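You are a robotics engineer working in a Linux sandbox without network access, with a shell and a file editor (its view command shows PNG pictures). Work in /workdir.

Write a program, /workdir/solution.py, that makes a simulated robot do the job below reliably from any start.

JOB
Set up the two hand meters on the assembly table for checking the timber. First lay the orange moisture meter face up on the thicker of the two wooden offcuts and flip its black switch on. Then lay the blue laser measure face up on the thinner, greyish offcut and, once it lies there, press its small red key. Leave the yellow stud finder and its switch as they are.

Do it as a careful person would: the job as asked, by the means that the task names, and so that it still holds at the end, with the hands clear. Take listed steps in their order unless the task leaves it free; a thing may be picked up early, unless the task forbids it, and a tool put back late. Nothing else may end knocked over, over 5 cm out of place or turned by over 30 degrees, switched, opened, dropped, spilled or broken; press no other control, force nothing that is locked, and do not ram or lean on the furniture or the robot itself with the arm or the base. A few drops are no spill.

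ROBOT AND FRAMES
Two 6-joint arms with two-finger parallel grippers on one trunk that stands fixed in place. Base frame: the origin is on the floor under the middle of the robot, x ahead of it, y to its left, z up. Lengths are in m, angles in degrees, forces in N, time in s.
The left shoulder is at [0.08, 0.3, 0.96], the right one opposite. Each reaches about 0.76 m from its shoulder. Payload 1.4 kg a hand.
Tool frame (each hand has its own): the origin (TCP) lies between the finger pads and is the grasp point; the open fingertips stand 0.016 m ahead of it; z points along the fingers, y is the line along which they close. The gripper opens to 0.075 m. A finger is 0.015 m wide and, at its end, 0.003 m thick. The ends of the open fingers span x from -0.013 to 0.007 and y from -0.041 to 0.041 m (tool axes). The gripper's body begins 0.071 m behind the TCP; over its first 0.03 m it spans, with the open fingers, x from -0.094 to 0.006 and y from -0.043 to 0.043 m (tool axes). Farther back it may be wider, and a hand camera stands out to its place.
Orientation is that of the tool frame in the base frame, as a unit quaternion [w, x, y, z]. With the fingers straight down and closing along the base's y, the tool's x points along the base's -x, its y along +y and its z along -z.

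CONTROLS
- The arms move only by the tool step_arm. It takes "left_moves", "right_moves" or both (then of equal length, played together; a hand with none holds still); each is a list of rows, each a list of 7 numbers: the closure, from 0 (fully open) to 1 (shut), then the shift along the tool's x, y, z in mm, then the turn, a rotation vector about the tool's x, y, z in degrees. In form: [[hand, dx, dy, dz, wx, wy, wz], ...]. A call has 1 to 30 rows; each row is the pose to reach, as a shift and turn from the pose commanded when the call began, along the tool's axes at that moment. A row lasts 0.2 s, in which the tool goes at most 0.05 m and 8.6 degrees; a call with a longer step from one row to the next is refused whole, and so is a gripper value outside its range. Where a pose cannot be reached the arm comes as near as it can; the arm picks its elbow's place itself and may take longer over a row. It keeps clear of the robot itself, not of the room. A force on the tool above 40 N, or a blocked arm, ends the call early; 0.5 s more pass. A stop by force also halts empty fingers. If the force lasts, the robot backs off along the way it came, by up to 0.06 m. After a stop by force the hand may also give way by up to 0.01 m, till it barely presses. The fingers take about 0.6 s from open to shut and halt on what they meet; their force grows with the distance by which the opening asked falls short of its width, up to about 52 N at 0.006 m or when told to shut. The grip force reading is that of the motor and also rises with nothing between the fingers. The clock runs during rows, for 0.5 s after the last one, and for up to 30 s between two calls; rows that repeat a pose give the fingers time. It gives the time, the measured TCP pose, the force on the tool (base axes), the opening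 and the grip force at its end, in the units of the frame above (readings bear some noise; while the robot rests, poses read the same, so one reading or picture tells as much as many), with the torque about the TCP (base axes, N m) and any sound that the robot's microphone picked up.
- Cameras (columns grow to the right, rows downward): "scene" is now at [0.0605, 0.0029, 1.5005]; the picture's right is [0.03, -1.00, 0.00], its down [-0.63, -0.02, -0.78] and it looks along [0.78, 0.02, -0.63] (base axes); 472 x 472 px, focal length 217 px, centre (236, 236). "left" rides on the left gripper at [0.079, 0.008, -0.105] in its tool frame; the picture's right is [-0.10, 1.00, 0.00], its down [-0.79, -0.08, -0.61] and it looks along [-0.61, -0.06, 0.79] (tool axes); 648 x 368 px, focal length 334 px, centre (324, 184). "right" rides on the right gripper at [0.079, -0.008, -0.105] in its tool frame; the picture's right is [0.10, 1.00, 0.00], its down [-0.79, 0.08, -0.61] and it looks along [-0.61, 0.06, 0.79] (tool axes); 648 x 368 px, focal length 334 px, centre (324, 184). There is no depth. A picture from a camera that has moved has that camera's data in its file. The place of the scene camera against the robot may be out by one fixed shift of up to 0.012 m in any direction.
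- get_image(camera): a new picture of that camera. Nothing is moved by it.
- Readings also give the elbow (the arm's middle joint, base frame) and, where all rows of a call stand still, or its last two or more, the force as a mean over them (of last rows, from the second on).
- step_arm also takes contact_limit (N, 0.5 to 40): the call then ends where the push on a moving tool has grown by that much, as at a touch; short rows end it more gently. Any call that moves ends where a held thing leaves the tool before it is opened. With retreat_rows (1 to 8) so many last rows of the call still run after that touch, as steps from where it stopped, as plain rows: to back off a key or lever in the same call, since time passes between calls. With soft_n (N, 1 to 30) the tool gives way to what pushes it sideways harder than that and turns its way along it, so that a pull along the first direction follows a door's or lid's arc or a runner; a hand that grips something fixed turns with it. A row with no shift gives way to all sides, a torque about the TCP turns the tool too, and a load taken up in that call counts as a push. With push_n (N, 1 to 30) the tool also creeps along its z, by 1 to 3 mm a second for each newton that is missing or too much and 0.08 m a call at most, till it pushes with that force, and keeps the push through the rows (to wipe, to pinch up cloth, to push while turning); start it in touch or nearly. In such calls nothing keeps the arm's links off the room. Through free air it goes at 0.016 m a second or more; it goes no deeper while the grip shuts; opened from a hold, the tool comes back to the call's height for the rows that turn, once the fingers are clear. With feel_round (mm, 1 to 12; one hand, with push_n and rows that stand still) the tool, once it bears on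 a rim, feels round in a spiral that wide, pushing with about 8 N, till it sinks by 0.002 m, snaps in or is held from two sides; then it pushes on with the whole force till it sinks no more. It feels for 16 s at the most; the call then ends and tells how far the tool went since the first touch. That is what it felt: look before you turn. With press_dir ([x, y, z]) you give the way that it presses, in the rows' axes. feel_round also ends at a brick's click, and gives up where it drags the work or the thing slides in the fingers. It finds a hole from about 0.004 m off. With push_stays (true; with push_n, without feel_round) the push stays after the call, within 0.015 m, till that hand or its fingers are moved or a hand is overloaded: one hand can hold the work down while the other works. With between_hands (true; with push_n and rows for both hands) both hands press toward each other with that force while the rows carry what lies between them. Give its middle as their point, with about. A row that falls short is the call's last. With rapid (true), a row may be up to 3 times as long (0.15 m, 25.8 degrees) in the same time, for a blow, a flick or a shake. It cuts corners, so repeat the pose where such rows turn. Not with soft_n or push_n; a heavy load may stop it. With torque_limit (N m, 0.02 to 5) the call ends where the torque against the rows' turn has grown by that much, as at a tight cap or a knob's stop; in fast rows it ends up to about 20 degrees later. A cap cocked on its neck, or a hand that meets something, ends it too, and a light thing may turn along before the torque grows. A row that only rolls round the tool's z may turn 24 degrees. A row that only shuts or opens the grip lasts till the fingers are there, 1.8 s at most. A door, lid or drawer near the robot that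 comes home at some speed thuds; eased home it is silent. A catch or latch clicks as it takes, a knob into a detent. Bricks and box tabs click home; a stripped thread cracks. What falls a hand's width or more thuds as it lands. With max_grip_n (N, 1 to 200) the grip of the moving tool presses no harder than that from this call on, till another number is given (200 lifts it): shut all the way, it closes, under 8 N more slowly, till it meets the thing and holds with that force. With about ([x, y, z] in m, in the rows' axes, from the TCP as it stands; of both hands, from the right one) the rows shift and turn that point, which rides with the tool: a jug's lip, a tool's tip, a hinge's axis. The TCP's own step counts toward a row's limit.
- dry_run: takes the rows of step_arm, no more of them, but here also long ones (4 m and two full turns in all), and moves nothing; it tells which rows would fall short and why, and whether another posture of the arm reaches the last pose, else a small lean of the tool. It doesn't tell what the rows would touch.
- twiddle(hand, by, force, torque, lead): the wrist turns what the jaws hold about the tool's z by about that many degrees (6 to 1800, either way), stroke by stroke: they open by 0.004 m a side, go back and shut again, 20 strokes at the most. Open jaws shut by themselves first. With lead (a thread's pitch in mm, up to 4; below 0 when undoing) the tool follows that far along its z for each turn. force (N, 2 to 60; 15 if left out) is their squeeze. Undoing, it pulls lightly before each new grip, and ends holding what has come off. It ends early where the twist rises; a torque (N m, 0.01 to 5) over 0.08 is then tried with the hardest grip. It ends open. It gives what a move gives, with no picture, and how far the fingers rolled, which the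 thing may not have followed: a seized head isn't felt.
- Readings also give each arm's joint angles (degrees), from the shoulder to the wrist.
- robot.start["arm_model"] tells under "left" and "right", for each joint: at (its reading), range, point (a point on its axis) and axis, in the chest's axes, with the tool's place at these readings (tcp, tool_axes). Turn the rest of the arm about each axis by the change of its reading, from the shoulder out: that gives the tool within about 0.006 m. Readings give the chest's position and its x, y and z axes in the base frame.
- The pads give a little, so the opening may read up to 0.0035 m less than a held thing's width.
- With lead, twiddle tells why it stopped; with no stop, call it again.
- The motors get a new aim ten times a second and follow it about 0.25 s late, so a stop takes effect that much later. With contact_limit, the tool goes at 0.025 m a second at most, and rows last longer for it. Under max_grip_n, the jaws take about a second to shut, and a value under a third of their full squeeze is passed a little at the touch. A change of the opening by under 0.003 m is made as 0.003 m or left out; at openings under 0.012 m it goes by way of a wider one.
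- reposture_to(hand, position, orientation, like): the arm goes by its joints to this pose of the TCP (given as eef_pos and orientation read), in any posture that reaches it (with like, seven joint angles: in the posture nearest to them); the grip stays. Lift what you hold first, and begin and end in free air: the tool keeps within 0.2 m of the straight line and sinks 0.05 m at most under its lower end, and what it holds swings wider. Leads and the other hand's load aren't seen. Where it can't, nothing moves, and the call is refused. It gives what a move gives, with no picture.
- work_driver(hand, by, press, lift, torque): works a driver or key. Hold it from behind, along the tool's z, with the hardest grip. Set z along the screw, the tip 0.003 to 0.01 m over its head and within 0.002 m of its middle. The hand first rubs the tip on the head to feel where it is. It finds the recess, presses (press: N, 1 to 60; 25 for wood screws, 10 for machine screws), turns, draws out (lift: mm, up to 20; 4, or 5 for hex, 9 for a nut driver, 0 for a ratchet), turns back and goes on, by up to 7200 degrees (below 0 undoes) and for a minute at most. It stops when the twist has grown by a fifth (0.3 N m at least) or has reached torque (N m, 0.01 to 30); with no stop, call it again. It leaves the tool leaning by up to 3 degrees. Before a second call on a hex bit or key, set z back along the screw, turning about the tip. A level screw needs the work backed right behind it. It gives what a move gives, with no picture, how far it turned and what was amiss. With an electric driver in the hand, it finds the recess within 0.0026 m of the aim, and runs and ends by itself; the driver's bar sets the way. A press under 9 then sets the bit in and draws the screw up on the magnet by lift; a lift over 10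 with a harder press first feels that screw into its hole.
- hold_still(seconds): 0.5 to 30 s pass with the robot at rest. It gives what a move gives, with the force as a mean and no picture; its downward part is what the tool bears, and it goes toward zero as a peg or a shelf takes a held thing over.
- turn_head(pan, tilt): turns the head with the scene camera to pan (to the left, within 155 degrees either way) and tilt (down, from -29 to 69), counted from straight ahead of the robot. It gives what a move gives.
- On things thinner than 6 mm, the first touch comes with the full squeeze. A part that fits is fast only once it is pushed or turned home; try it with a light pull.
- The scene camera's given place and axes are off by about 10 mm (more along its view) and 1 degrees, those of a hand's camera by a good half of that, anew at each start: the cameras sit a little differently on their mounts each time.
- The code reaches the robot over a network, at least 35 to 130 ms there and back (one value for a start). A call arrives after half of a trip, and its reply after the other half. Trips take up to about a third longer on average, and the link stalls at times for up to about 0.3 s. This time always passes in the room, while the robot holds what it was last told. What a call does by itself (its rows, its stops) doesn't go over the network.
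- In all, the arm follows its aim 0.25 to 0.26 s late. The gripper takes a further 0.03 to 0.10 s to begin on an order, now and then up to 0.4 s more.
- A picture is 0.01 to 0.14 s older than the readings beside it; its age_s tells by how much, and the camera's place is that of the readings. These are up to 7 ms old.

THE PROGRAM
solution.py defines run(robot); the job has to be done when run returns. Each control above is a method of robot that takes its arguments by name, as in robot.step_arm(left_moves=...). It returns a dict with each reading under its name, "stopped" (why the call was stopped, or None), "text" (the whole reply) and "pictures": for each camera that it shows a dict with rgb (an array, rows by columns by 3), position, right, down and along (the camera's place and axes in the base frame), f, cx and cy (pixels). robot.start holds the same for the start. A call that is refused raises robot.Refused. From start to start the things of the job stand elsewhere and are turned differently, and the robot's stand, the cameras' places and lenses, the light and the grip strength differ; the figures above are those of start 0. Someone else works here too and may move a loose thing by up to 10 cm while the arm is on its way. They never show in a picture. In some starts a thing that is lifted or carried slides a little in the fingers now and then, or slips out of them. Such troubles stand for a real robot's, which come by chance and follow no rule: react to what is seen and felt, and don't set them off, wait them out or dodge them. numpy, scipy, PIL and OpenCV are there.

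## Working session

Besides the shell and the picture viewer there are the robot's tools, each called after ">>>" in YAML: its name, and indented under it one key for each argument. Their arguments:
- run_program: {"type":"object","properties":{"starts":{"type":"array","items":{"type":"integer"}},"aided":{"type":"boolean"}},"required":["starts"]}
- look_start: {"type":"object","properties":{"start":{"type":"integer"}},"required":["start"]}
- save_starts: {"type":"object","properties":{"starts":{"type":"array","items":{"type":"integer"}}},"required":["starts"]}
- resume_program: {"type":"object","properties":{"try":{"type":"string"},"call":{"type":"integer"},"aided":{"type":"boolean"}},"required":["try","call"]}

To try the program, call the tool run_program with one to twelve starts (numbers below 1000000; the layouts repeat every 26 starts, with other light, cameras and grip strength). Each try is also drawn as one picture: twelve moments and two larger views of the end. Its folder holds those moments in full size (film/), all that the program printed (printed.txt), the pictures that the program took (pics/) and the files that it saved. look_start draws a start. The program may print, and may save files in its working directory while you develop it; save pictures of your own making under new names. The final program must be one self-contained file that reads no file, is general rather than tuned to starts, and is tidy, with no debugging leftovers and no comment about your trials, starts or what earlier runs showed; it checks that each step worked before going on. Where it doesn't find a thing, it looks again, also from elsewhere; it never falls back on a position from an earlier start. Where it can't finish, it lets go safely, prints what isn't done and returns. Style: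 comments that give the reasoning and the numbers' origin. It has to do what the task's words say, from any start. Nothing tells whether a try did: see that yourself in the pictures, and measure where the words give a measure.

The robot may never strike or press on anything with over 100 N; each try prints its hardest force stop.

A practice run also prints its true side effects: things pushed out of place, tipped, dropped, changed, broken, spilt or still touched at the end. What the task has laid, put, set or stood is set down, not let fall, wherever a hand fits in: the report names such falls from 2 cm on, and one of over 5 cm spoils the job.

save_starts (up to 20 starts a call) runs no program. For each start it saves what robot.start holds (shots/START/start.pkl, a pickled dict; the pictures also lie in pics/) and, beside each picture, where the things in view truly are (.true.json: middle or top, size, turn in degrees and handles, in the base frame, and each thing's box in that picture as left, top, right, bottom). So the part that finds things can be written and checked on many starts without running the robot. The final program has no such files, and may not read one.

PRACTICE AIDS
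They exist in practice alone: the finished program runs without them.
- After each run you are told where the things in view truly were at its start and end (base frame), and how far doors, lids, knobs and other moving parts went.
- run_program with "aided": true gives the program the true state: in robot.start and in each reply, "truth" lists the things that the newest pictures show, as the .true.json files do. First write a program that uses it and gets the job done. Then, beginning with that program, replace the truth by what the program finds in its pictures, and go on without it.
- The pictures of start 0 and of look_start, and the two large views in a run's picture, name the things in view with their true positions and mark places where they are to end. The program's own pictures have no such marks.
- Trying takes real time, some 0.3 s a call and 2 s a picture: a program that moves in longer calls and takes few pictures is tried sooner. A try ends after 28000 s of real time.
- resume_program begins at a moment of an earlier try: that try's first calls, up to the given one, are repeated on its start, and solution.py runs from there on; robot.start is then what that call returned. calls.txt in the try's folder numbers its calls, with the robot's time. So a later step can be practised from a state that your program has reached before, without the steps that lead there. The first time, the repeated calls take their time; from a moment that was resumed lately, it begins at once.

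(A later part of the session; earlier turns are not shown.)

```bash
cd /workdir/dev && ls && wc -l p1.py p2.py p3.py p4.py && cat p4.py
```

```text
__pycache__
base0.py
build.py
cams.pkl
dbg.py
dbg2.py
fit0.py
hov.py
hv.py
inj.py
inj_tail.py
k0.py
k1.py
keep.pkl
kin.py
lg.sh
mont.py
mounts.pkl
old
p1.py
p2.py
p3.py
p4.py
rec.py
sol.py
t1.py
t10.py
t11.py
t12.py
t13.py
t14.py
t2.py
t20.py
t21.py
t22.py
t23.py
t24.py
t25.py
t3.py
t30.py
t31.py
t32.py
t33.py
t34.py
t35.py
t36.py
t37.py
t38.py
t39.py
t4.py
t40.py
t41.py
t42.py
t43.py
t44.py
t45.py
t46.py
t47.py
t48.py
t49.py
t5.py
t50.py
t51.py
t6.py
t7.py
t7.txt
t8.py
t9.py
tv.py
vision.py
xp.py
  607 p1.py
   72 p2.py
  271 p3.py
  526 p4.py
 1476 total


# ---------------------------------------------------------------- moving an arm

METER_WEIGHT = 1.7
GIVE = 0.0075


class Setback(Exception):
    """A step did not go as expected; the robot draws back and looks at the table afresh."""


class Arm:
    def __init__(self, robot, hand):
        self.robot, self.hand, self.reply = robot, hand, robot.start
        self.aim = self.reading()
        self.error = np.eye(4)
        self.mount = None
        self.opening, self.lift = OPEN_GAP, 0.0
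        self.parked = False

    def reading(self):
        w, x, y, z = self.reply[f"{self.hand}_orientation"]
        return frame(Rotation.from_quat([x, y, z, w]).as_matrix(), self.reply[f"{self.hand}_eef_pos"])

    def pose(self):
        return self.reading() @ self.error

    def gap(self):
        return self.reply[f"{self.hand}_finger_gap"]

    def miss(self, target):
        return np.linalg.norm((self.pose() - target)[:3, 3])

    def angles(self, pose):
        return joints(self.hand, pose @ inv(self.error))[0]

    def strain(self, poses):
        return strain(self.hand, poses @ inv(self.error))

    def bearing(self, point):
        return np.degrees(np.arctan2(*(point - shoulder(self.hand))[1::-1]))

    def play(self, aims):
        """Send the aims as rows; returns all that the replies said."""
        poses = []
        for aim in aims:
            poses += line(poses[-1] if poses else self.aim, aim, 0.045, 8.0)
        said = ""
        for first in range(0, len(poses), 30):
            batch = poses[first:first + 30]
            steps = np.array([difference(self.aim, pose) for pose in batch])
            rows = np.c_[np.full(len(batch), 1 - self.opening / OPEN_GAP), 1000 * steps[:, :3], np.degrees(steps[:, 3:])]
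            self.reply = self.robot.step_arm(**{f"{self.hand}_moves": rows.tolist()})
            self.aim, self.parked = batch[-1], False
            said += self.reply["text"]
            if self.reply["stopped"]:
                self.aim, self.lift = self.reading(), 0.0
                raise Setback(self.reply["stopped"])
        return said

    def follow(self, path, lift=0.0):
        """Go through the poses, a row each, and end pulling upward with `lift` newtons."""
        now, aims = joints(self.hand, self.reading())[0], []
        for pose, force in zip(path, np.linspace(self.lift, lift, len(path) + 1)[1:]):
            wanted = self.angles(pose)
            aim = wanted + PLAY * np.clip((wanted - now) / 0.0017, -1, 1)
            now = np.clip(now, aim - PLAY, aim + PLAY)
            heights = np.array([tool_at(self.hand, wanted + 1e-4 * unit)[2, 3] for unit in np.eye(6)])
            aim += force * (heights - tool_at(self.hand, wanted)[2, 3]) / 1e-4 / STIFFNESS
            aim[2], aim[3:] = max(aim[2], FOREARM_BEND + 0.12), aim[3:].clip(-WRIST_RANGE - 0.06, WRIST_RANGE + 0.06)
            aims.append(tool_at(self.hand, aim))
        self.lift = lift
        return self.play(aims + aims[-1:])

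    def go(self, *stops, step=0.03, degrees=5.5, lift=0.0):
        path = [self.pose()]
        for stop in stops:
            path += line(path[-1], stop, step, degrees)
        return self.follow(path[1:], lift)

    def arc(self, start, end):
        """Poses from start to end with all joints turning evenly, which never leaves their range."""
        a, b = self.angles(start), self.angles(end)
        count = max(len(line(start, end, 0.035, 6.0)), 2)
        return [tool_at(self.hand, a + (b - a) * k / count) @ self.error for k in range(1, count + 1)]

    def folded(self, pose):
        """Waiting pose in the same direction as the given one, high up and short of the table."""
        swing = np.degrees(self.angles(pose)[0])
        return tool(shoulder(self.hand) + turn("z", swing) @ (0.31, 0, 0.10), swing, 20)

    def travel(self, target, boxes):
        """Move through free air to the target, arching over the things as far as need be."""
        start = self.pose()
        lead = self.arc(start, self.folded(target)) if self.parked else []
        start, options = (lead or [start])[-1], []
        for rise in (0, 0.03, 0.06):
            stops = [raised(start, rise), raised(target, rise)]
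            stops = [start] + [stop for stop in stops if rise and np.isfinite(self.strain(stop))] + [target]
            path = [pose for a, b in zip(stops, stops[1:]) for pose in self.arc(a, b)]
            options.append((min(hand_clearance(np.array(path), self.opening, boxes).min(), 0.012) - 0.03 * rise, path))
        self.follow(lead + max(options, key=lambda option: option[0])[1])
        if self.miss(target) > 0.02:
            self.aim = self.reading()
            self.go(target)

    def set_opening(self, opening):
        self.opening = opening
        self.play([self.aim] * 2)

    def park(self, boxes):
        if not self.parked:
            side = HANDS[self.hand]
            if self.pose()[2, 3] < TABLE_Z:
                self.go(tool((0.31, 0.3 * side, 1.0), 0, 0), step=0.04)
            else:
                self.travel(self.folded(self.pose()), boxes)
            self.opening = OPEN_GAP
            self.follow(self.arc(self.pose(), tool((0.24, 0.47 * side, 1.0), 45 * side, 0)))
            self.parked = True

    def view(self):
        picture = self.robot.get_image(camera=self.hand)["pictures"][self.hand]
        if self.mount is None:
            view = View(picture, camera_frame(picture))
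            self.mount = fit_mount(view, inv(self.reading()) @ view.pose)
        view = View(picture, self.pose() @ self.mount)
        for points in (finger(FINGER_HULL, -1, self.gap()), finger(FINGER_HULL, 1, self.gap()), PALM):
            view.cover(apply(self.pose(), points), 3)
        view.classify()
        return view

    def silhouette(self):
        """Point clouds that enclose the hand, the forearm and the upper arm."""
        ball = rounded_box((0.12, 0.12, 0.12), 0.06, 0)
        wrist, elbow = apply(self.pose(), -WRIST_TO_TCP) + ball, self.reply[f"{self.hand}_elbow"] + ball
        hand = apply(self.pose(), np.vstack([finger_points(self.gap()), HAND_POINTS]))
        return [np.vstack(pair) for pair in ((hand, wrist), (wrist, elbow), (elbow, shoulder(self.hand) + ball))]

    def level(self, meter, pose, height):
        """Take the error of the readings from a meter that was seen in this pose and must lie flat at this height.

        Returns the meter's pose as it follows from the new error. If the readings would have to be out by
        more than they can be, the meter leans on something, and all stays as it was.
        """
        reading = self.reading()
        raw = reading @ inv(self.pose()) @ pose
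        axis = 1 + np.argmax(np.abs(raw[2, 1:3]))
        tilt = np.cross(raw[:3, axis] * np.sign(raw[2, axis]), UP)
        if np.linalg.norm(tilt) > np.radians(8.5):
            return pose
        change = about(reading[:3, 3], Rotation.from_rotvec(tilt).as_matrix())
        rise = height - apply(change @ raw, meter.hull)[:, 2].min()
        if abs(rise) > 0.024:
            return pose
        change = shifted(change, rise * UP)
        self.error = inv(reading) @ change @ reading
        return change @ raw

    def withdraw(self, distance=APPROACH):
        self.go(backed(self.pose(), distance), step=0.018)

    def relax(self):
        """Take the push off, so that the arm does not spring when the fingers open."""
        self.follow([self.pose()] * 3)


# ---------------------------------------------------------------- the job

HEAD_POSES = (3, 48), (-22, 48), (28, 48)
OVERRUN = 4.0
HOLD_DOWN = 8.0


def on_top(pose, base_pose, margin):
    """Whether the middle of a meter lies over the offcut, at least the margin inside its rim."""
    return (np.abs(apply(inv(base_pose), pose[:3, 3])[:2]) < OFFCUT_HALF - margin).all()


class Job:
    def __init__(self, robot):
        self.robot = robot
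        self.arms = [Arm(robot, hand) for hand in HANDS]
        self.world, self.portraits = {}, {}
        self.scene_shift = np.zeros(3)
        self.front = self.view = None
        self.operated, self.key_tried = set(), False
        self.setbacks = 0

    # ---- seeing

    def scene_view(self):
        picture = self.robot.get_image(camera="scene")["pictures"]["scene"]
        view = View(picture, shifted(camera_frame(picture), self.scene_shift))
        for arm in self.arms:
            for points in arm.silhouette():
                view.cover(points, 1)
        view.classify()
        return view

    def overviews(self):
        """Pictures of the work area: from the head, turned several ways, then from each hand."""
        for pan, tilt in HEAD_POSES:
            self.robot.turn_head(pan=pan, tilt=tilt)
            yield self.scene_view(), True
        for arm in self.arms:
            side = HANDS[arm.hand]
            arm.travel(tool((0.37, 0.22 * side, 1.06), -25 * side, 20), obstacles(self.world))
            view = arm.view()
            arm.park(obstacles(self.world))
            yield view, False

    def spot_offcut(self, view, name, found):
        """An offcut is searched for once and then followed by its portrait, which works with a meter on it, too."""
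        offcut, match = OFFCUTS[name], 0.0
        if name in self.portraits:
            pose, match = follow_offcut(view, offcut, self.world[name], *self.portraits[name])
        if match < 0.22:
            pose, quality = find_offcut(view, offcut)
            if quality < 0.3 or any(on_top(pose, found[other], -0.03) for other in OFFCUTS if other in found):
                return
        if pose is not self.world.get(name):
            self.portraits[name] = portrait(view, offcut, pose)
        found[name] = self.world[name] = pose

    def spot(self, view, from_head, found):
        """Add what this picture shows to the things found so far."""
        meters = {name: find_meter(view, METERS[name], TABLE_Z, 0.002, WORK_MIDDLE, WORK_SPREAD) for name in BASES}
        meters = {name: pose for name, pose in meters.items() if pose is not None}
        for name, pose in meters.items():
            view.cover(apply(pose, METERS[name].hull), 2)
        for name in (THIN, THICK):
            if from_head and name not in found:
                self.spot_offcut(view, name, found)
        if THICK not in found or THIN not in found:
            return
        for name, pose in meters.items():
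            for base, offcut in OFFCUTS.items():
                middle = apply(pose, 0.02 * UP)
                lifted = shifted(pose, view.along_ray(middle, middle[2] + offcut.height))
                if on_top(lifted, found[base], 0.0):
                    meters[name] = lifted
            found.setdefault(name, meters[name])
        if from_head:
            right, left = sorted(found[base][1, 3] for base in OFFCUTS)
            finder = find_meter(view, METERS[FINDER], TABLE_Z, 0.002, (WORK_MIDDLE[0], (left + right) / 2),
                                (WORK_SPREAD[0], (left - right) / 2 + 0.02))
            for name, pose in ((FINDER, finder), (DETECTOR, find_detector(view, found[THICK][:3, 3]))):
                if pose is not None:
                    found.setdefault(name, pose)

    def survey(self):
        """Find everything afresh, with both arms out of the way."""
        for arm in self.arms:
            arm.park(obstacles(self.world))
        found = {}
        for view, from_head in self.overviews():
            self.spot(view, from_head, found)
            missing = [name for name in (THICK, THIN, MOISTURE, LASER) if name not in found]
            if not missing:
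                break
        else:
            raise Setback(f"the {missing[0]} is not in sight")
        self.world = found
        if self.front is None:
            self.front = min(apply(pose, lattice([-1, 1], [-1, 1], [0]) * half)[:, 0].min() for pose, half in obstacles(found))

    def look(self, arm, name, measure, tolerance):
        """Measure the meter from the hand, and shift the whole scene to agree with what this hand sees."""
        view, meter, expected, error = arm.view(), METERS[name], self.world[name], arm.error
        seen = measure(view, meter, expected)
        if seen is None:
            raise Setback(f"the {name} is not where it was seen before")
        floors = TABLE_Z + np.array([0] + [offcut.height for offcut in OFFCUTS.values()])
        pose = arm.level(meter, seen, floors[np.argmin(np.abs(floors - apply(expected, meter.hull)[:, 2].min()))])
        view.pose = pose @ inv(seen) @ view.pose
        shift = (apply(pose, meter.middle) - apply(expected, meter.middle)) * (1, 1, 0)
        if np.linalg.norm(shift) > tolerance:
            arm.error = error
            raise Setback(f"the {name} has been moved")
        self.view, self.world[name] = view, pose
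        if abs(pose[2, 3] - expected[2, 3]) < 0.005 and pose[2, 2] > 0.999:
            self.scene_shift += shift
            self.front += shift[0]
            for other in self.world.keys() - {name}:
                self.world[other] = shifted(self.world[other], shift)

    def come_up(self, arm, name):
        """Look at the whole meter from the hand."""
        arm.opening = OPEN_GAP
        arm.travel(look_pose(self.world, name, arm), obstacles(self.world))
        self.look(arm, name, survey_meter, 0.055 + 0.025 * self.setbacks)

    def line_up(self, arm, name, local):
        """Bring the tool to a pose in the meter's frame, measuring the meter again from there."""
        arm.travel(self.world[name] @ local, obstacles(self.world))
        for _ in range(3):
            self.look(arm, name, track_meter, 0.02)
            if arm.miss(self.world[name] @ local) < 0.006:
                break
            arm.go(self.world[name] @ local, step=0.015)
        if arm.miss(self.world[name] @ local) > 0.015:
            raise Setback(f"the arm cannot line up with the {name}")

    # ---- moving a meter

    def pick(self, arm, name, route):
        arm.opening = route.opening
        self.line_up(arm, name, backed(route.pick, APPROACH))
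        target = self.world[name] @ route.pick
        arm.go(backed(target, 0.04), target, step=0.014)
        if arm.miss(target) > 0.01:
            raise Setback(f"the fingers did not come down round the {name}")
        arm.set_opening(route.width - 0.009)
        if not -0.004 < arm.gap() - route.width < 0.008:
            raise Setback(f"the fingers did not get the {name}")

    def check_hold(self, arm, name):
        if arm.gap() < arm.opening + 0.003:
            raise Setback(f"the {name} slipped out")

    def hover(self, arm, name, start, end, grip):
        """Carry the meter from its place at the tool pose `start` to just over its place at `end`."""
        path = carry_path(self.world, name, arm, start, end, grip)
        if path is None:
            raise Setback(f"the arm cannot lift the {name} high enough")
        (up, over), load = path, METER_WEIGHT
        for _ in range(3):
            arm.go(up, step=0.015, lift=load)
            self.check_hold(arm, name)
            sag = up[2, 3] - arm.pose()[2, 3]
            if sag < 0.006:
                break
            load += sag / GIVE
        if sag > HEADROOM / 2:
            raise Setback(f"the {name} did not come up")
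        arm.go(over, step=0.02, degrees=4, lift=load)
        self.check_hold(arm, name)

    def touch_down(self, arm, name, end):
        """Let the meter down and press it on lightly; returns whether it rests at the height of its place."""
        arm.go(end, step=0.005, lift=METER_WEIGHT)
        self.check_hold(arm, name)
        arm.follow([shifted(end, -0.002 * k * UP) for k in (1, 2, 3, 4)], lift=-1.2)
        return -0.012 < arm.pose()[2, 3] - end[2, 3] < 0.017

    def release(self, arm):
        arm.relax()
        arm.set_opening(min(arm.gap() + 0.018, OPEN_GAP))
        arm.withdraw()

    def lay_on_offcut(self, arm, name, end, grip):
        """Touch down on the offcut if it is still under the hovering meter; returns whether it was."""
        base = self.world[BASES[name]]
        view = arm.view()
        view.cover(apply(arm.pose() @ inv(grip), METERS[name].hull), 8)
        shift, strength = check_offcut(view, OFFCUTS[BASES[name]], base)
        if strength > 0.55:
            return self.touch_down(arm, name, shifted(end, shift))
        start = end
        for side in (-1, 1):
            beside = shifted(end, 0.028 * side * base[:3, 1])
            if can_deliver(self.world, name, arm, start, beside, grip):
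                self.hover(arm, name, start, beside, grip)
                if not self.touch_down(arm, name, beside):
                    return False
                start = beside
        self.hover(arm, name, start, end, grip)
        return self.touch_down(arm, name, end)

    def lay_aside(self, arm, name, end, grip):
        """Touch down on the table, well away from the offcut, which may lie 0.1 m to any side of where it was."""
        base = BASES[name]
        pose, match = follow_offcut(self.scene_view(), OFFCUTS[base], self.world[base], *self.portraits[base])
        spots, costs = table_spots({**self.world, base: pose} if match > 0.45 else self.world, name, self.front)
        costs += ((0.18 - np.abs(apply(inv(self.world[base]), spots[:, :3, 3])[:, 1])).clip(0) / 0.03) ** 2
        for _ in range(3):
            start = shifted(arm.pose(), max(end[2, 3] - arm.pose()[2, 3], 0) * UP)
            spot = best_goal(self.world, name, arm, start, grip, spots, costs)
            if spot is None:
                break
            end = spot @ grip
            self.hover(arm, name, start, end, grip)
            if self.touch_down(arm, name, end):
                return
            costs[np.linalg.norm((spots - spot)[:, :2, 3], axis=1) < 0.06] = np.inf
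        raise Setback(f"there is no free place for the {name}")

    def relocate(self, arm, name, route):
        base, grip = BASES[name], route.grip
        on_base = inv(self.world[base]) @ route.goal
        self.pick(arm, name, route)
        goal = self.world[base] @ on_base
        end = goal @ grip
        self.hover(arm, name, self.world[name] @ route.pick, end, grip)
        if not (self.lay_on_offcut(arm, name, end, grip) if on_top(goal, self.world[base], 0)
                else self.touch_down(arm, name, end)):
            self.lay_aside(arm, name, end, grip)
        self.world[name] = arm.pose() @ inv(grip)
        self.release(arm)

    # ---- working the controls

    def work_lever(self, arm, heading, lean):
        tilts = pinch_range(self.world, arm, heading)
        if len(tilts) < 2:
            raise Setback("the switch is out of reach")
        low = max(tilts[0], min(24, tilts[-1] - 30))
        longest = min(tilts[-1] - low, 30)
        self.line_up(arm, MOISTURE, backed(pinch(heading, low + 3, 0), 0.05))
        meter = self.world[MOISTURE]
        count = int(np.ceil((LEVER_THROW + OVERRUN - lean) / longest))
        for left in range(count, 0, -1):
            stroke = min((LEVER_THROW + OVERRUN - lean) / left, longest + 1)
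            start = meter @ pinch(heading, low + stroke if heading == 0 else low, lean)
            arm.opening = 0.034
            if left == count:
                arm.go(backed(start, 0.035), step=0.015, degrees=4)
            arm.go(start, step=0.01, degrees=4)
            arm.set_opening(0.006)
            if abs(arm.gap() - LEVER_SIZE[1]) > 0.004:
                raise Setback("the fingers did not get the switch")
            held = inv(meter) @ arm.pose()
            arm.follow([meter @ held] * 3, lift=-HOLD_DOWN)
            angles = np.linspace(0, stroke, int(stroke / 2.5) + 2)[1:]
            arm.follow([meter @ about(LEVER_PIVOT, turn("y", angle)) @ held for angle in angles], lift=-HOLD_DOWN)
            lean += np.degrees(Rotation.from_matrix((inv(meter) @ arm.pose() @ inv(held))[:3, :3]).as_rotvec()[1])
            arm.relax()
            arm.set_opening(0.034)
        arm.withdraw(0.04)

    def flip_switch(self, arm, heading):
        for _ in range(2):
            lean = lever_lean(self.view, self.world[MOISTURE])
            if lean > LEVER_THROW - 7:
                self.operated.add(MOISTURE)
                return
            self.work_lever(arm, heading, lean)
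            self.come_up(arm, MOISTURE)

    def press_key(self, arm, local):
        if not (self.key_tried and digit_contrast(self.view, METERS[LASER], self.world[LASER]) > 0.06):
            self.line_up(arm, LASER, backed(local, 0.05))
            arm.opening = 0.0
            arm.go(self.world[LASER] @ shifted(local, 0.012 * UP), step=0.012)
            self.look(arm, LASER, track_meter, 0.02)
            target, self.key_tried = self.world[LASER] @ local, True
            said = arm.go(shifted(target, 0.01 * UP), target, step=0.004)
            said += arm.follow([shifted(target, -0.003 * UP)] * 6, lift=-7.0)
            arm.follow([target] * 3 + [shifted(target, 0.006 * UP)])
            arm.withdraw()
            self.come_up(arm, LASER)
            if "click" not in said and digit_contrast(self.view, METERS[LASER], self.world[LASER]) < 0.06:
                raise Setback("the key did not take")
        self.operated.add(LASER)

    # ---- the order of things

    def laid(self, name):
        """Whether the meter lies face up on its offcut, and if its control is still to be worked, with that over wood."""
        pose, base = self.world[name], self.world[BASES[name]]
        control = pose @ frame(pos=LEVER_PIVOT if name == MOISTURE else KEY_TOP)
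        return pose[2, 2] > 0.995 and abs(pose[2, 3] - TABLE_Z - OFFCUTS[BASES[name]].height) < 0.008 \
            and on_top(pose, base, 0.005) and (name in self.operated or on_top(pose, base, 0.015) and on_top(control, base, 0.01))

    def next_move(self, name, movers):
        """The arm for the meter's next move and a function that makes it, or None."""
        if self.laid(name):
            plan = plan_switch(self.world, movers) if name == MOISTURE else plan_key(self.world, movers)
            if plan:
                return plan[0], partial(self.flip_switch if name == MOISTURE else self.press_key, *plan)
            if len(movers) == 1 and (plan_switch if name == MOISTURE else plan_key)(self.world, self.arms):
                return None
        route = plan_move(self.world, name, self.front, self.arms, movers)
        return route and (route.arm, partial(self.relocate, route.arm, name, route))

    def advance(self, name):
        """Make the meter's next move, planned again once the hand that is to make it has had its own look."""
        move = self.next_move(name, self.arms)
        nearest = min(self.arms, key=lambda arm: abs(arm.bearing(self.world[name][:3, 3])))
        for arm in sorted(self.arms, key=lambda arm: arm is not (move[0] if move else nearest)):
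            self.come_up(arm, name)
            move = self.next_move(name, [arm])
            if move:
                return move[1]()
            arm.park(obstacles(self.world))
        raise Setback(f"no hand can reach the {name}")

    def let_go(self):
        """Set down whatever a hand still holds, and draw the hands back."""
        for arm in self.arms:
            pose = arm.pose()
            if arm.gap() > arm.opening + 0.003:
                if arm.gap() > 0.02:
                    arm.go(shifted(pose, (TABLE_Z + GRIP_HEIGHT - pose[2, 3]) * UP), step=0.005)
                self.release(arm)
            elif not arm.parked and TABLE_Z < pose[2, 3] < 1.0:
                arm.withdraw()

    def undone(self):
        return [name for name in BASES if not (name in self.operated and self.laid(name))]


def run(robot):
    job = Job(robot)
    for _ in range(24):
        try:
            job.let_go()
            job.survey()
            if not job.undone():
                return
            job.advance(job.undone()[0])
            job.setbacks = 0
        except Setback as setback:
            print(f"Setback: {setback}.")
            job.setbacks += 1
            if job.setbacks == 6:
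                break
    for step in (job.let_go, job.survey):
        try:
            step()
        except Setback as setback:
            print(f"While stopping: {setback}.")
    for name in job.undone():
        print(f"Not done: the {name} is not set up on the {BASES[name]}.")
```

```bash
cd /workdir/dev && sed -n 1,330p p1.py
```

```text
from collections import namedtuple
from functools import partial

import cv2
import numpy as np
from scipy.optimize import least_squares
from scipy.spatial.transform import Rotation
from scipy.special import expit

UP = np.array([0.0, 0.0, 1.0])
TABLE_Z = 0.900
WORK_MIDDLE, WORK_SPREAD = np.array([0.62, 0.05]), np.array([0.25, 0.5])


def frame(rot=None, pos=(0, 0, 0)):
    out = np.eye(4)
    if rot is not None:
        out[:3, :3] = rot
    out[:3, 3] = pos
    return out


def turn(axis, degrees):
    return Rotation.from_euler(axis, degrees, degrees=True).as_matrix()


def nudge(six):
    """Frame of a shift (m) and a rotation vector (rad)."""
    return frame(Rotation.from_rotvec(six[3:]).as_matrix(), six[:3])


def apply(pose, points):
    return np.asarray(points) @ pose[:3, :3].T + pose[:3, 3]


def flat(x, y, z, yaw):
    return frame(turn("z", yaw), (x, y, z))


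def about(point, rot):
    return frame(rot, point - rot @ point)


def yaw_of(pose):
    return np.degrees(np.arctan2(pose[1, 0], pose[0, 0]))


def roll_of(pose):
    return np.degrees(np.arctan2(pose[2, 1], pose[2, 2]))


def wrap(degrees, period=360.0):
    return (degrees + period / 2) % period - period / 2


inv = np.linalg.inv


def lattice(xs, ys, zs):
    return np.stack(np.meshgrid(xs, ys, zs), -1).reshape(-1, 3)


def shifted(poses, shift):
    poses = np.array(poses)
    poses[..., :3, 3] += shift
    return poses


def backed(poses, distance):
    return poses @ frame(pos=(0, 0, -distance))


def rounded_box(size, radius, centre):
    steps = np.linspace(0, np.pi / 2, 5)
    octant = np.array([[np.cos(e) * np.cos(a), np.cos(e) * np.sin(a), np.sin(e)] for e in steps for a in steps])
    corner = np.array(size) / 2 - radius + radius * np.unique(octant.round(6), axis=0)
    return np.vstack([corner * (i, j, k) for i in (-1, 1) for j in (-1, 1) for k in (-1, 1)]) + centre


LEVER_PIVOT = np.array([-0.020, 0.0, 0.028])
LEVER_SIZE = np.array([0.0068, 0.0136, 0.026])
LEVER_THROW = 25.0
KEY_TOP = np.array([-0.012, 0.0, 0.036])
KEY_RADIUS = 0.009


def lever_points(lean):
    return rounded_box(LEVER_SIZE, 0.002, UP * LEVER_SIZE[2] / 2) @ turn("y", lean).T + LEVER_PIVOT


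def key_points():
    a = np.linspace(0, 2 * np.pi, 24, endpoint=False)
    ring = KEY_RADIUS * np.c_[np.cos(a), np.sin(a), 0 * a]
    return np.vstack([KEY_TOP + 0.88 * ring, KEY_TOP + ring - 0.0012 * UP, KEY_TOP + ring - 0.007 * UP])


class Meter:
    def __init__(self, colour, size, display, panel):
        self.colour, self.size = colour, np.array(size)
        half, edge = self.size / 2, 0.007
        self.middle = UP * half[2]
        self.hull = rounded_box(size, edge, UP * half[2])
        self.display = None if display is None else np.array(
            [[x, y, size[2] + 0.0003] for x in display[:2] for y in (-display[2], display[2])])
        self.panels = [np.array([[x, side * (half[1] + 0.0004), z] for x in panel[:2] for z in panel[2:]])
                       for side in (-1, 1)]
        self.knob = {"orange": np.vstack([lever_points(-LEVER_THROW), lever_points(LEVER_THROW)]),
                     "blue": key_points(), "yellow": rounded_box((0.06, 0.016, 0.05), 0.0, UP * 0.03)}[colour]
        points, areas = [], []
        for axis in range(3):
            u, v = [k for k in range(3) if k != axis]
            counts = np.ceil(self.size / 0.004).astype(int)
            grid = np.meshgrid(*[((np.arange(counts[k]) + 0.5) / counts[k] - 0.5) * size[k] for k in (u, v)])
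            for side in (-1, 1):
                face = np.full((grid[0].size, 3), side * half[axis])
                face[:, u], face[:, v] = grid[0].ravel(), grid[1].ravel()
                points.append(face)
                areas.append(np.full(len(face), size[u] * size[v] / len(face)))
        points = np.vstack(points)
        core = np.clip(points, edge - half, half - edge)
        reach = np.linalg.norm(points - core, axis=1, keepdims=True)
        self.normals = (points - core) / reach
        self.points = core + edge * self.normals + UP * half[2]
        self.areas = np.concatenate(areas) * (edge / reach[:, 0]) ** 2
        x, y, z = self.points.T
        top = self.normals[:, 2] > 0.9
        self.kinds = np.zeros(len(x), int)
        self.kinds[(abs(self.normals[:, 1]) > 0.9) & (x > panel[0]) & (x < panel[1]) & (z > panel[2]) & (z < panel[3])] = 1
        if display is not None:
            self.kinds[top & (x > display[0]) & (x < display[1]) & (abs(y) < display[2])] = 2
        if colour == "blue":
            self.kinds[top & (np.hypot(x - KEY_TOP[0], y) < KEY_RADIUS)] = 3
        else:
            self.kinds[top & (abs(x - LEVER_PIVOT[0]) < 0.008) & (abs(y) < 0.006)] = 1

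    def rolled(self, roll):
        """Pose of the meter when it rests over the origin, rolled about its length by so many degrees."""
        pose = frame(turn("x", roll)) @ frame(pos=-self.middle)
        return shifted(pose, -apply(pose, self.hull)[:, 2].min() * UP)


METERS = {
    "moisture meter": Meter("orange", (0.120, 0.048, 0.028), (0.0188, 0.0412, 0.0182), (-0.0487, -0.0052, 0.0062, 0.0223)),
    "laser measure": Meter("blue", (0.115, 0.050, 0.028), (0.0131, 0.0434, 0.0191), (-0.0463, -0.005, 0.0063, 0.0225)),
    "stud finder": Meter("yellow", (0.140, 0.060, 0.030), None, (-0.057, -0.007, 0.006, 0.023)),
}


def camera_frame(picture):
    axes = np.c_[picture["right"], picture["down"], picture["along"]]
    return frame(Rotation.from_matrix(axes).as_matrix(), picture["position"])


BURNT = np.log(249 + 12)


class View:
    def __init__(self, picture, pose):
        self.pose = pose
        self.rgb = picture["rgb"].astype(np.float32)
        self.f = picture["f"]
        self.centre = np.array([picture["cx"], picture["cy"]]) - 0.5
        self.logs = np.log(cv2.GaussianBlur(self.rgb, (0, 0), 0.6) + 12)
        self.free = np.zeros(self.rgb.shape[:2], np.float32)
        self.free[3:-3, 3:-3] = 1

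    def classify(self):
        spots = np.stack(np.meshgrid(np.arange(0.48, 0.8, 0.005), np.arange(-0.4, 0.45, 0.005), TABLE_Z), -1)
        pixels = self.project(spots.reshape(-1, 3))
        seen = sample(self.logs, pixels)[sample(self.free, pixels) > 0.99]
        tint = -np.diff(seen, axis=1)
        woody = (np.abs(tint - (0.10, 0.18)) < (0.13, 0.16)).all(1) & (seen[:, 0] < BURNT)
        if woody.sum() > 60:
            self.wood = np.median(seen[woody], axis=0)
        else:
            self.wood = np.median(self.logs) + np.array([0.10, 0.0, -0.18])
        self.tone = self.logs - self.wood.astype(np.float32)
        red, green, blue = np.moveaxis(self.tone, 2, 0)
        if (seen[:, 0] > BURNT).sum() > 0.15 * len(seen):
            burnt = self.logs > BURNT
            np.maximum(green, blue, out=green, where=burnt[..., 1])
            np.maximum(red, green + 0.9 * (green - blue).clip(0) * ~burnt[..., 1], out=red, where=burnt[..., 0])
        warm, yellow = red - green, green - blue
        is_red = expit((warm - 0.12) / 0.03) * expit((0.5 * warm - 0.24 - yellow) / 0.03)
        is_blue = expit((-warm - 0.3 * yellow - 0.27) / 0.02)
        glow = warm - 0.4 * np.minimum(yellow, 0.3) + 0.25 * np.clip(red, -0.3, 0.12)
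        is_orange = expit((glow - 0.085) / 0.012) * expit((yellow + 0.15 - 0.5 * warm) / 0.03)
        self.maps = {
            "orange": is_orange,
            "blue": is_blue,
            "yellow": expit((yellow - 1.2 * warm - 0.13) / 0.02) * expit((0.15 - warm) / 0.02) * expit(yellow / 0.03),
            "red": is_red,
            "dark": expit((-green - 0.3) / 0.08) * expit(-yellow / 0.03) * (1 - is_blue) * (1 - is_red),
        }

    def pixels(self, in_camera):
        return in_camera[..., :2] / np.maximum(in_camera[..., 2:], 0.01) * self.f + self.centre

    def project(self, points):
        return self.pixels(apply(inv(self.pose), points))

    def on_level(self, pixel, z):
        ray = self.pose[:3, :3] @ np.r_[(pixel - self.centre) / self.f, 1.0]
        return self.pose[:3, 3] + ray * (z - self.pose[2, 3]) / min(ray[2], -1e-3)

    def along_ray(self, point, z):
        """Shift that takes the point to height z along its line of sight."""
        ray = point - self.pose[:3, 3]
        return ray * (z - point[2]) / ray[2]

    def cover(self, points, margin):
        local = apply(inv(self.pose), points)
        local = local[local[:, 2] > 0.012]
        if len(local) > 2:
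            hull = cv2.convexHull(self.pixels(local).clip(-4000, 4000).astype(np.int32))
            cv2.fillConvexPoly(self.free, hull, 0)
            cv2.polylines(self.free, [hull], True, 0, 2 * margin + 1)


def sample(image, pixels):
    pixels = pixels.astype(np.float32)
    shape = pixels.shape[:-1]
    pixels = pixels.reshape(-1, shape[-1], 2)
    values = cv2.remap(image, pixels, None, cv2.INTER_LINEAR, borderMode=cv2.BORDER_CONSTANT)
    return values.reshape(shape + image.shape[2:])


def slopes_of(image):
    return np.dstack([cv2.Sobel(image, -1, 1, 0), cv2.Sobel(image, -1, 0, 1)]) / 8


def flat_poses(states):
    poses = np.tile(np.eye(4), (len(states), 1, 1))
    c, s = np.cos(np.radians(states[:, 3])), np.sin(np.radians(states[:, 3]))
    poses[:, 0, 0], poses[:, 0, 1], poses[:, 1, 0], poses[:, 1, 1] = c, -s, s, c
    poses[:, :3, 3] = states[:, :3]
    return poses


def climb(score, start, spread, rounds=8, count=70):
    """Cross-entropy search for the state with the highest score."""
    rng = np.random.default_rng(0)
    best, shape = np.array(start, float), np.diag(spread)
    for _ in range(rounds):
        states = best + rng.standard_normal((count, len(best))) @ shape
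        states[0] = best
        scores = score(states)
        elite = states[np.argsort(-scores)[:count // 7]]
        spread_now = (elite - best).T @ (elite - best) / len(elite)
        shape = np.linalg.cholesky(0.7 * spread_now + 0.15 * shape.T @ shape + 1e-14 * np.eye(len(best))).T
        best = elite[0]
    return best, scores.max()


def meter_layers(view, meter):
    body, dark, red = view.maps[meter.colour], view.maps["dark"], view.maps["red"]
    other = (1 - body) * (1 - dark) * (1 - red)
    key = red if meter.colour == "blue" else 0 * red
    layers = [body - other - (red - key), dark - other - 0.3 * body, 0.4 * other - 0.8 * body - dark, 2 * red - other]
    return [(layer * view.free).astype(np.float32) for layer in layers]


def meter_score(view, meter, layers, poses):
    local = inv(view.pose) @ poses
    eye = -np.einsum("kji,kj->ki", local[:, :3, :3], local[:, :3, 3])
    facing = eye @ meter.normals.T - (meter.points * meter.normals).sum(1)
    total = 0.0
    for kind, layer in enumerate(layers):
        chosen = (meter.kinds == kind) & (facing.max(0) > 0)
        if chosen.any():
            points = meter.points[chosen] @ local[:, :3, :3].transpose(0, 2, 1) + local[:, None, :3, 3]
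            area = meter.areas[chosen] * facing[:, chosen].clip(0) * view.f ** 2 / points[..., 2].clip(0.02) ** 3
            total = total + (area * sample(layer, view.pixels(points))).sum(1)
    return total + np.zeros(len(poses))


def outline(view, local, points, step=5.0):
    inside = apply(local, points)
    keep = inside[:, 2] > 0.012
    if keep.sum() < 3:
        return np.zeros((0, 3)), np.zeros((0, 2))
    points, inside = points[keep], inside[keep]
    pixels = view.pixels(inside)
    a = cv2.convexHull(pixels.astype(np.float32), returnPoints=False)[:, 0]
    b = np.roll(a, -1)
    lengths = np.linalg.norm(pixels[b] - pixels[a], axis=1) + 1e-9
    run = np.r_[0, np.cumsum(lengths)]
    count = int(np.clip(run[-1] / step, 12, 200))
    along = (np.arange(count) + 0.5) / count * run[-1]
    k = np.searchsorted(run, along) - 1
    a, b, t = a[k], b[k], (along - run[k]) / lengths[k]
    t = t * inside[a, 2] / (t * inside[a, 2] + (1 - t) * inside[b, 2])
    way = (pixels[b] - pixels[a]) / lengths[k, None]
    return points[a] + (points[b] - points[a]) * t[:, None], np.c_[way[:, 1], -way[:, 0]]


def find_edges(view, inner, pixels, normals, reach):
    steps = np.arange(-reach - 4, reach + 4.01, 0.5)
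    line = pixels[:, None] + normals[:, None] * steps[None, :, None]
    across = np.c_[-normals[:, 1], normals[:, 0]][:, None]
    inside, colour = (sum(sample(image, line + k * across) for k in (-1.5, 0, 1.5)) / 3 for image in (inner, view.rgb))
    drop = sum(np.roll(inside, k, 1) - np.roll(inside, -k, 1) for k in (3, 4, 5, 6)) / 4
    slope = np.linalg.norm(np.roll(colour, 1, 1) - np.roll(colour, -1, 1), axis=2)
    rows = np.arange(len(pixels))
    best = (drop.clip(0) * slope)[:, 8:-8].argmax(1) + 8
    near = np.stack([slope[rows, best + k] for k in range(-2, 3)], 1)
    near = (near - 0.5 * near.max(1, keepdims=True)).clip(0) + 1e-6
    found = pixels + normals * (steps[best] + 0.5 * near @ np.arange(-2, 3) / near.sum(1))[:, None]
    seen = sample(view.free, np.stack([found, pixels])).min(0) > 0.99
    return found, seen & (drop[rows, best] > 0.4), seen


def refine_meter(view, meter, pose, height_sd, lean_sd):
    """Fit all six freedoms to the edges of body, display, panels and key, searching ever nearer to the outline.

    Returns the pose, the share of the visible outline that agrees with it, and the share that is visible.
    """
    body, dark, red = view.maps[meter.colour], view.maps["dark"], view.maps["red"]
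    to_camera, height, upright = inv(view.pose), apply(pose, meter.middle)[2], pose[2, :3]
    for reach in (16, 12, 8, 5, 3, 3):
        local = to_camera @ pose
        eye = inv(local)[:3, 3]
        parts = [(meter.hull, body)]
        if eye[2] - meter.size[2] > 0.12 * np.linalg.norm(eye):
            parts.append((meter.display, (1 - body) * (1 - dark) * (1 - red)))
        parts += [(panel, dark) for panel in meter.panels
                  if eye[1] * np.sign(panel[0, 1]) - meter.size[1] / 2 > 0.2 * np.linalg.norm(eye)]
        if meter.colour == "blue" and eye[2] > meter.size[2]:
            parts.append((key_points(), red))
        pieces = []
```

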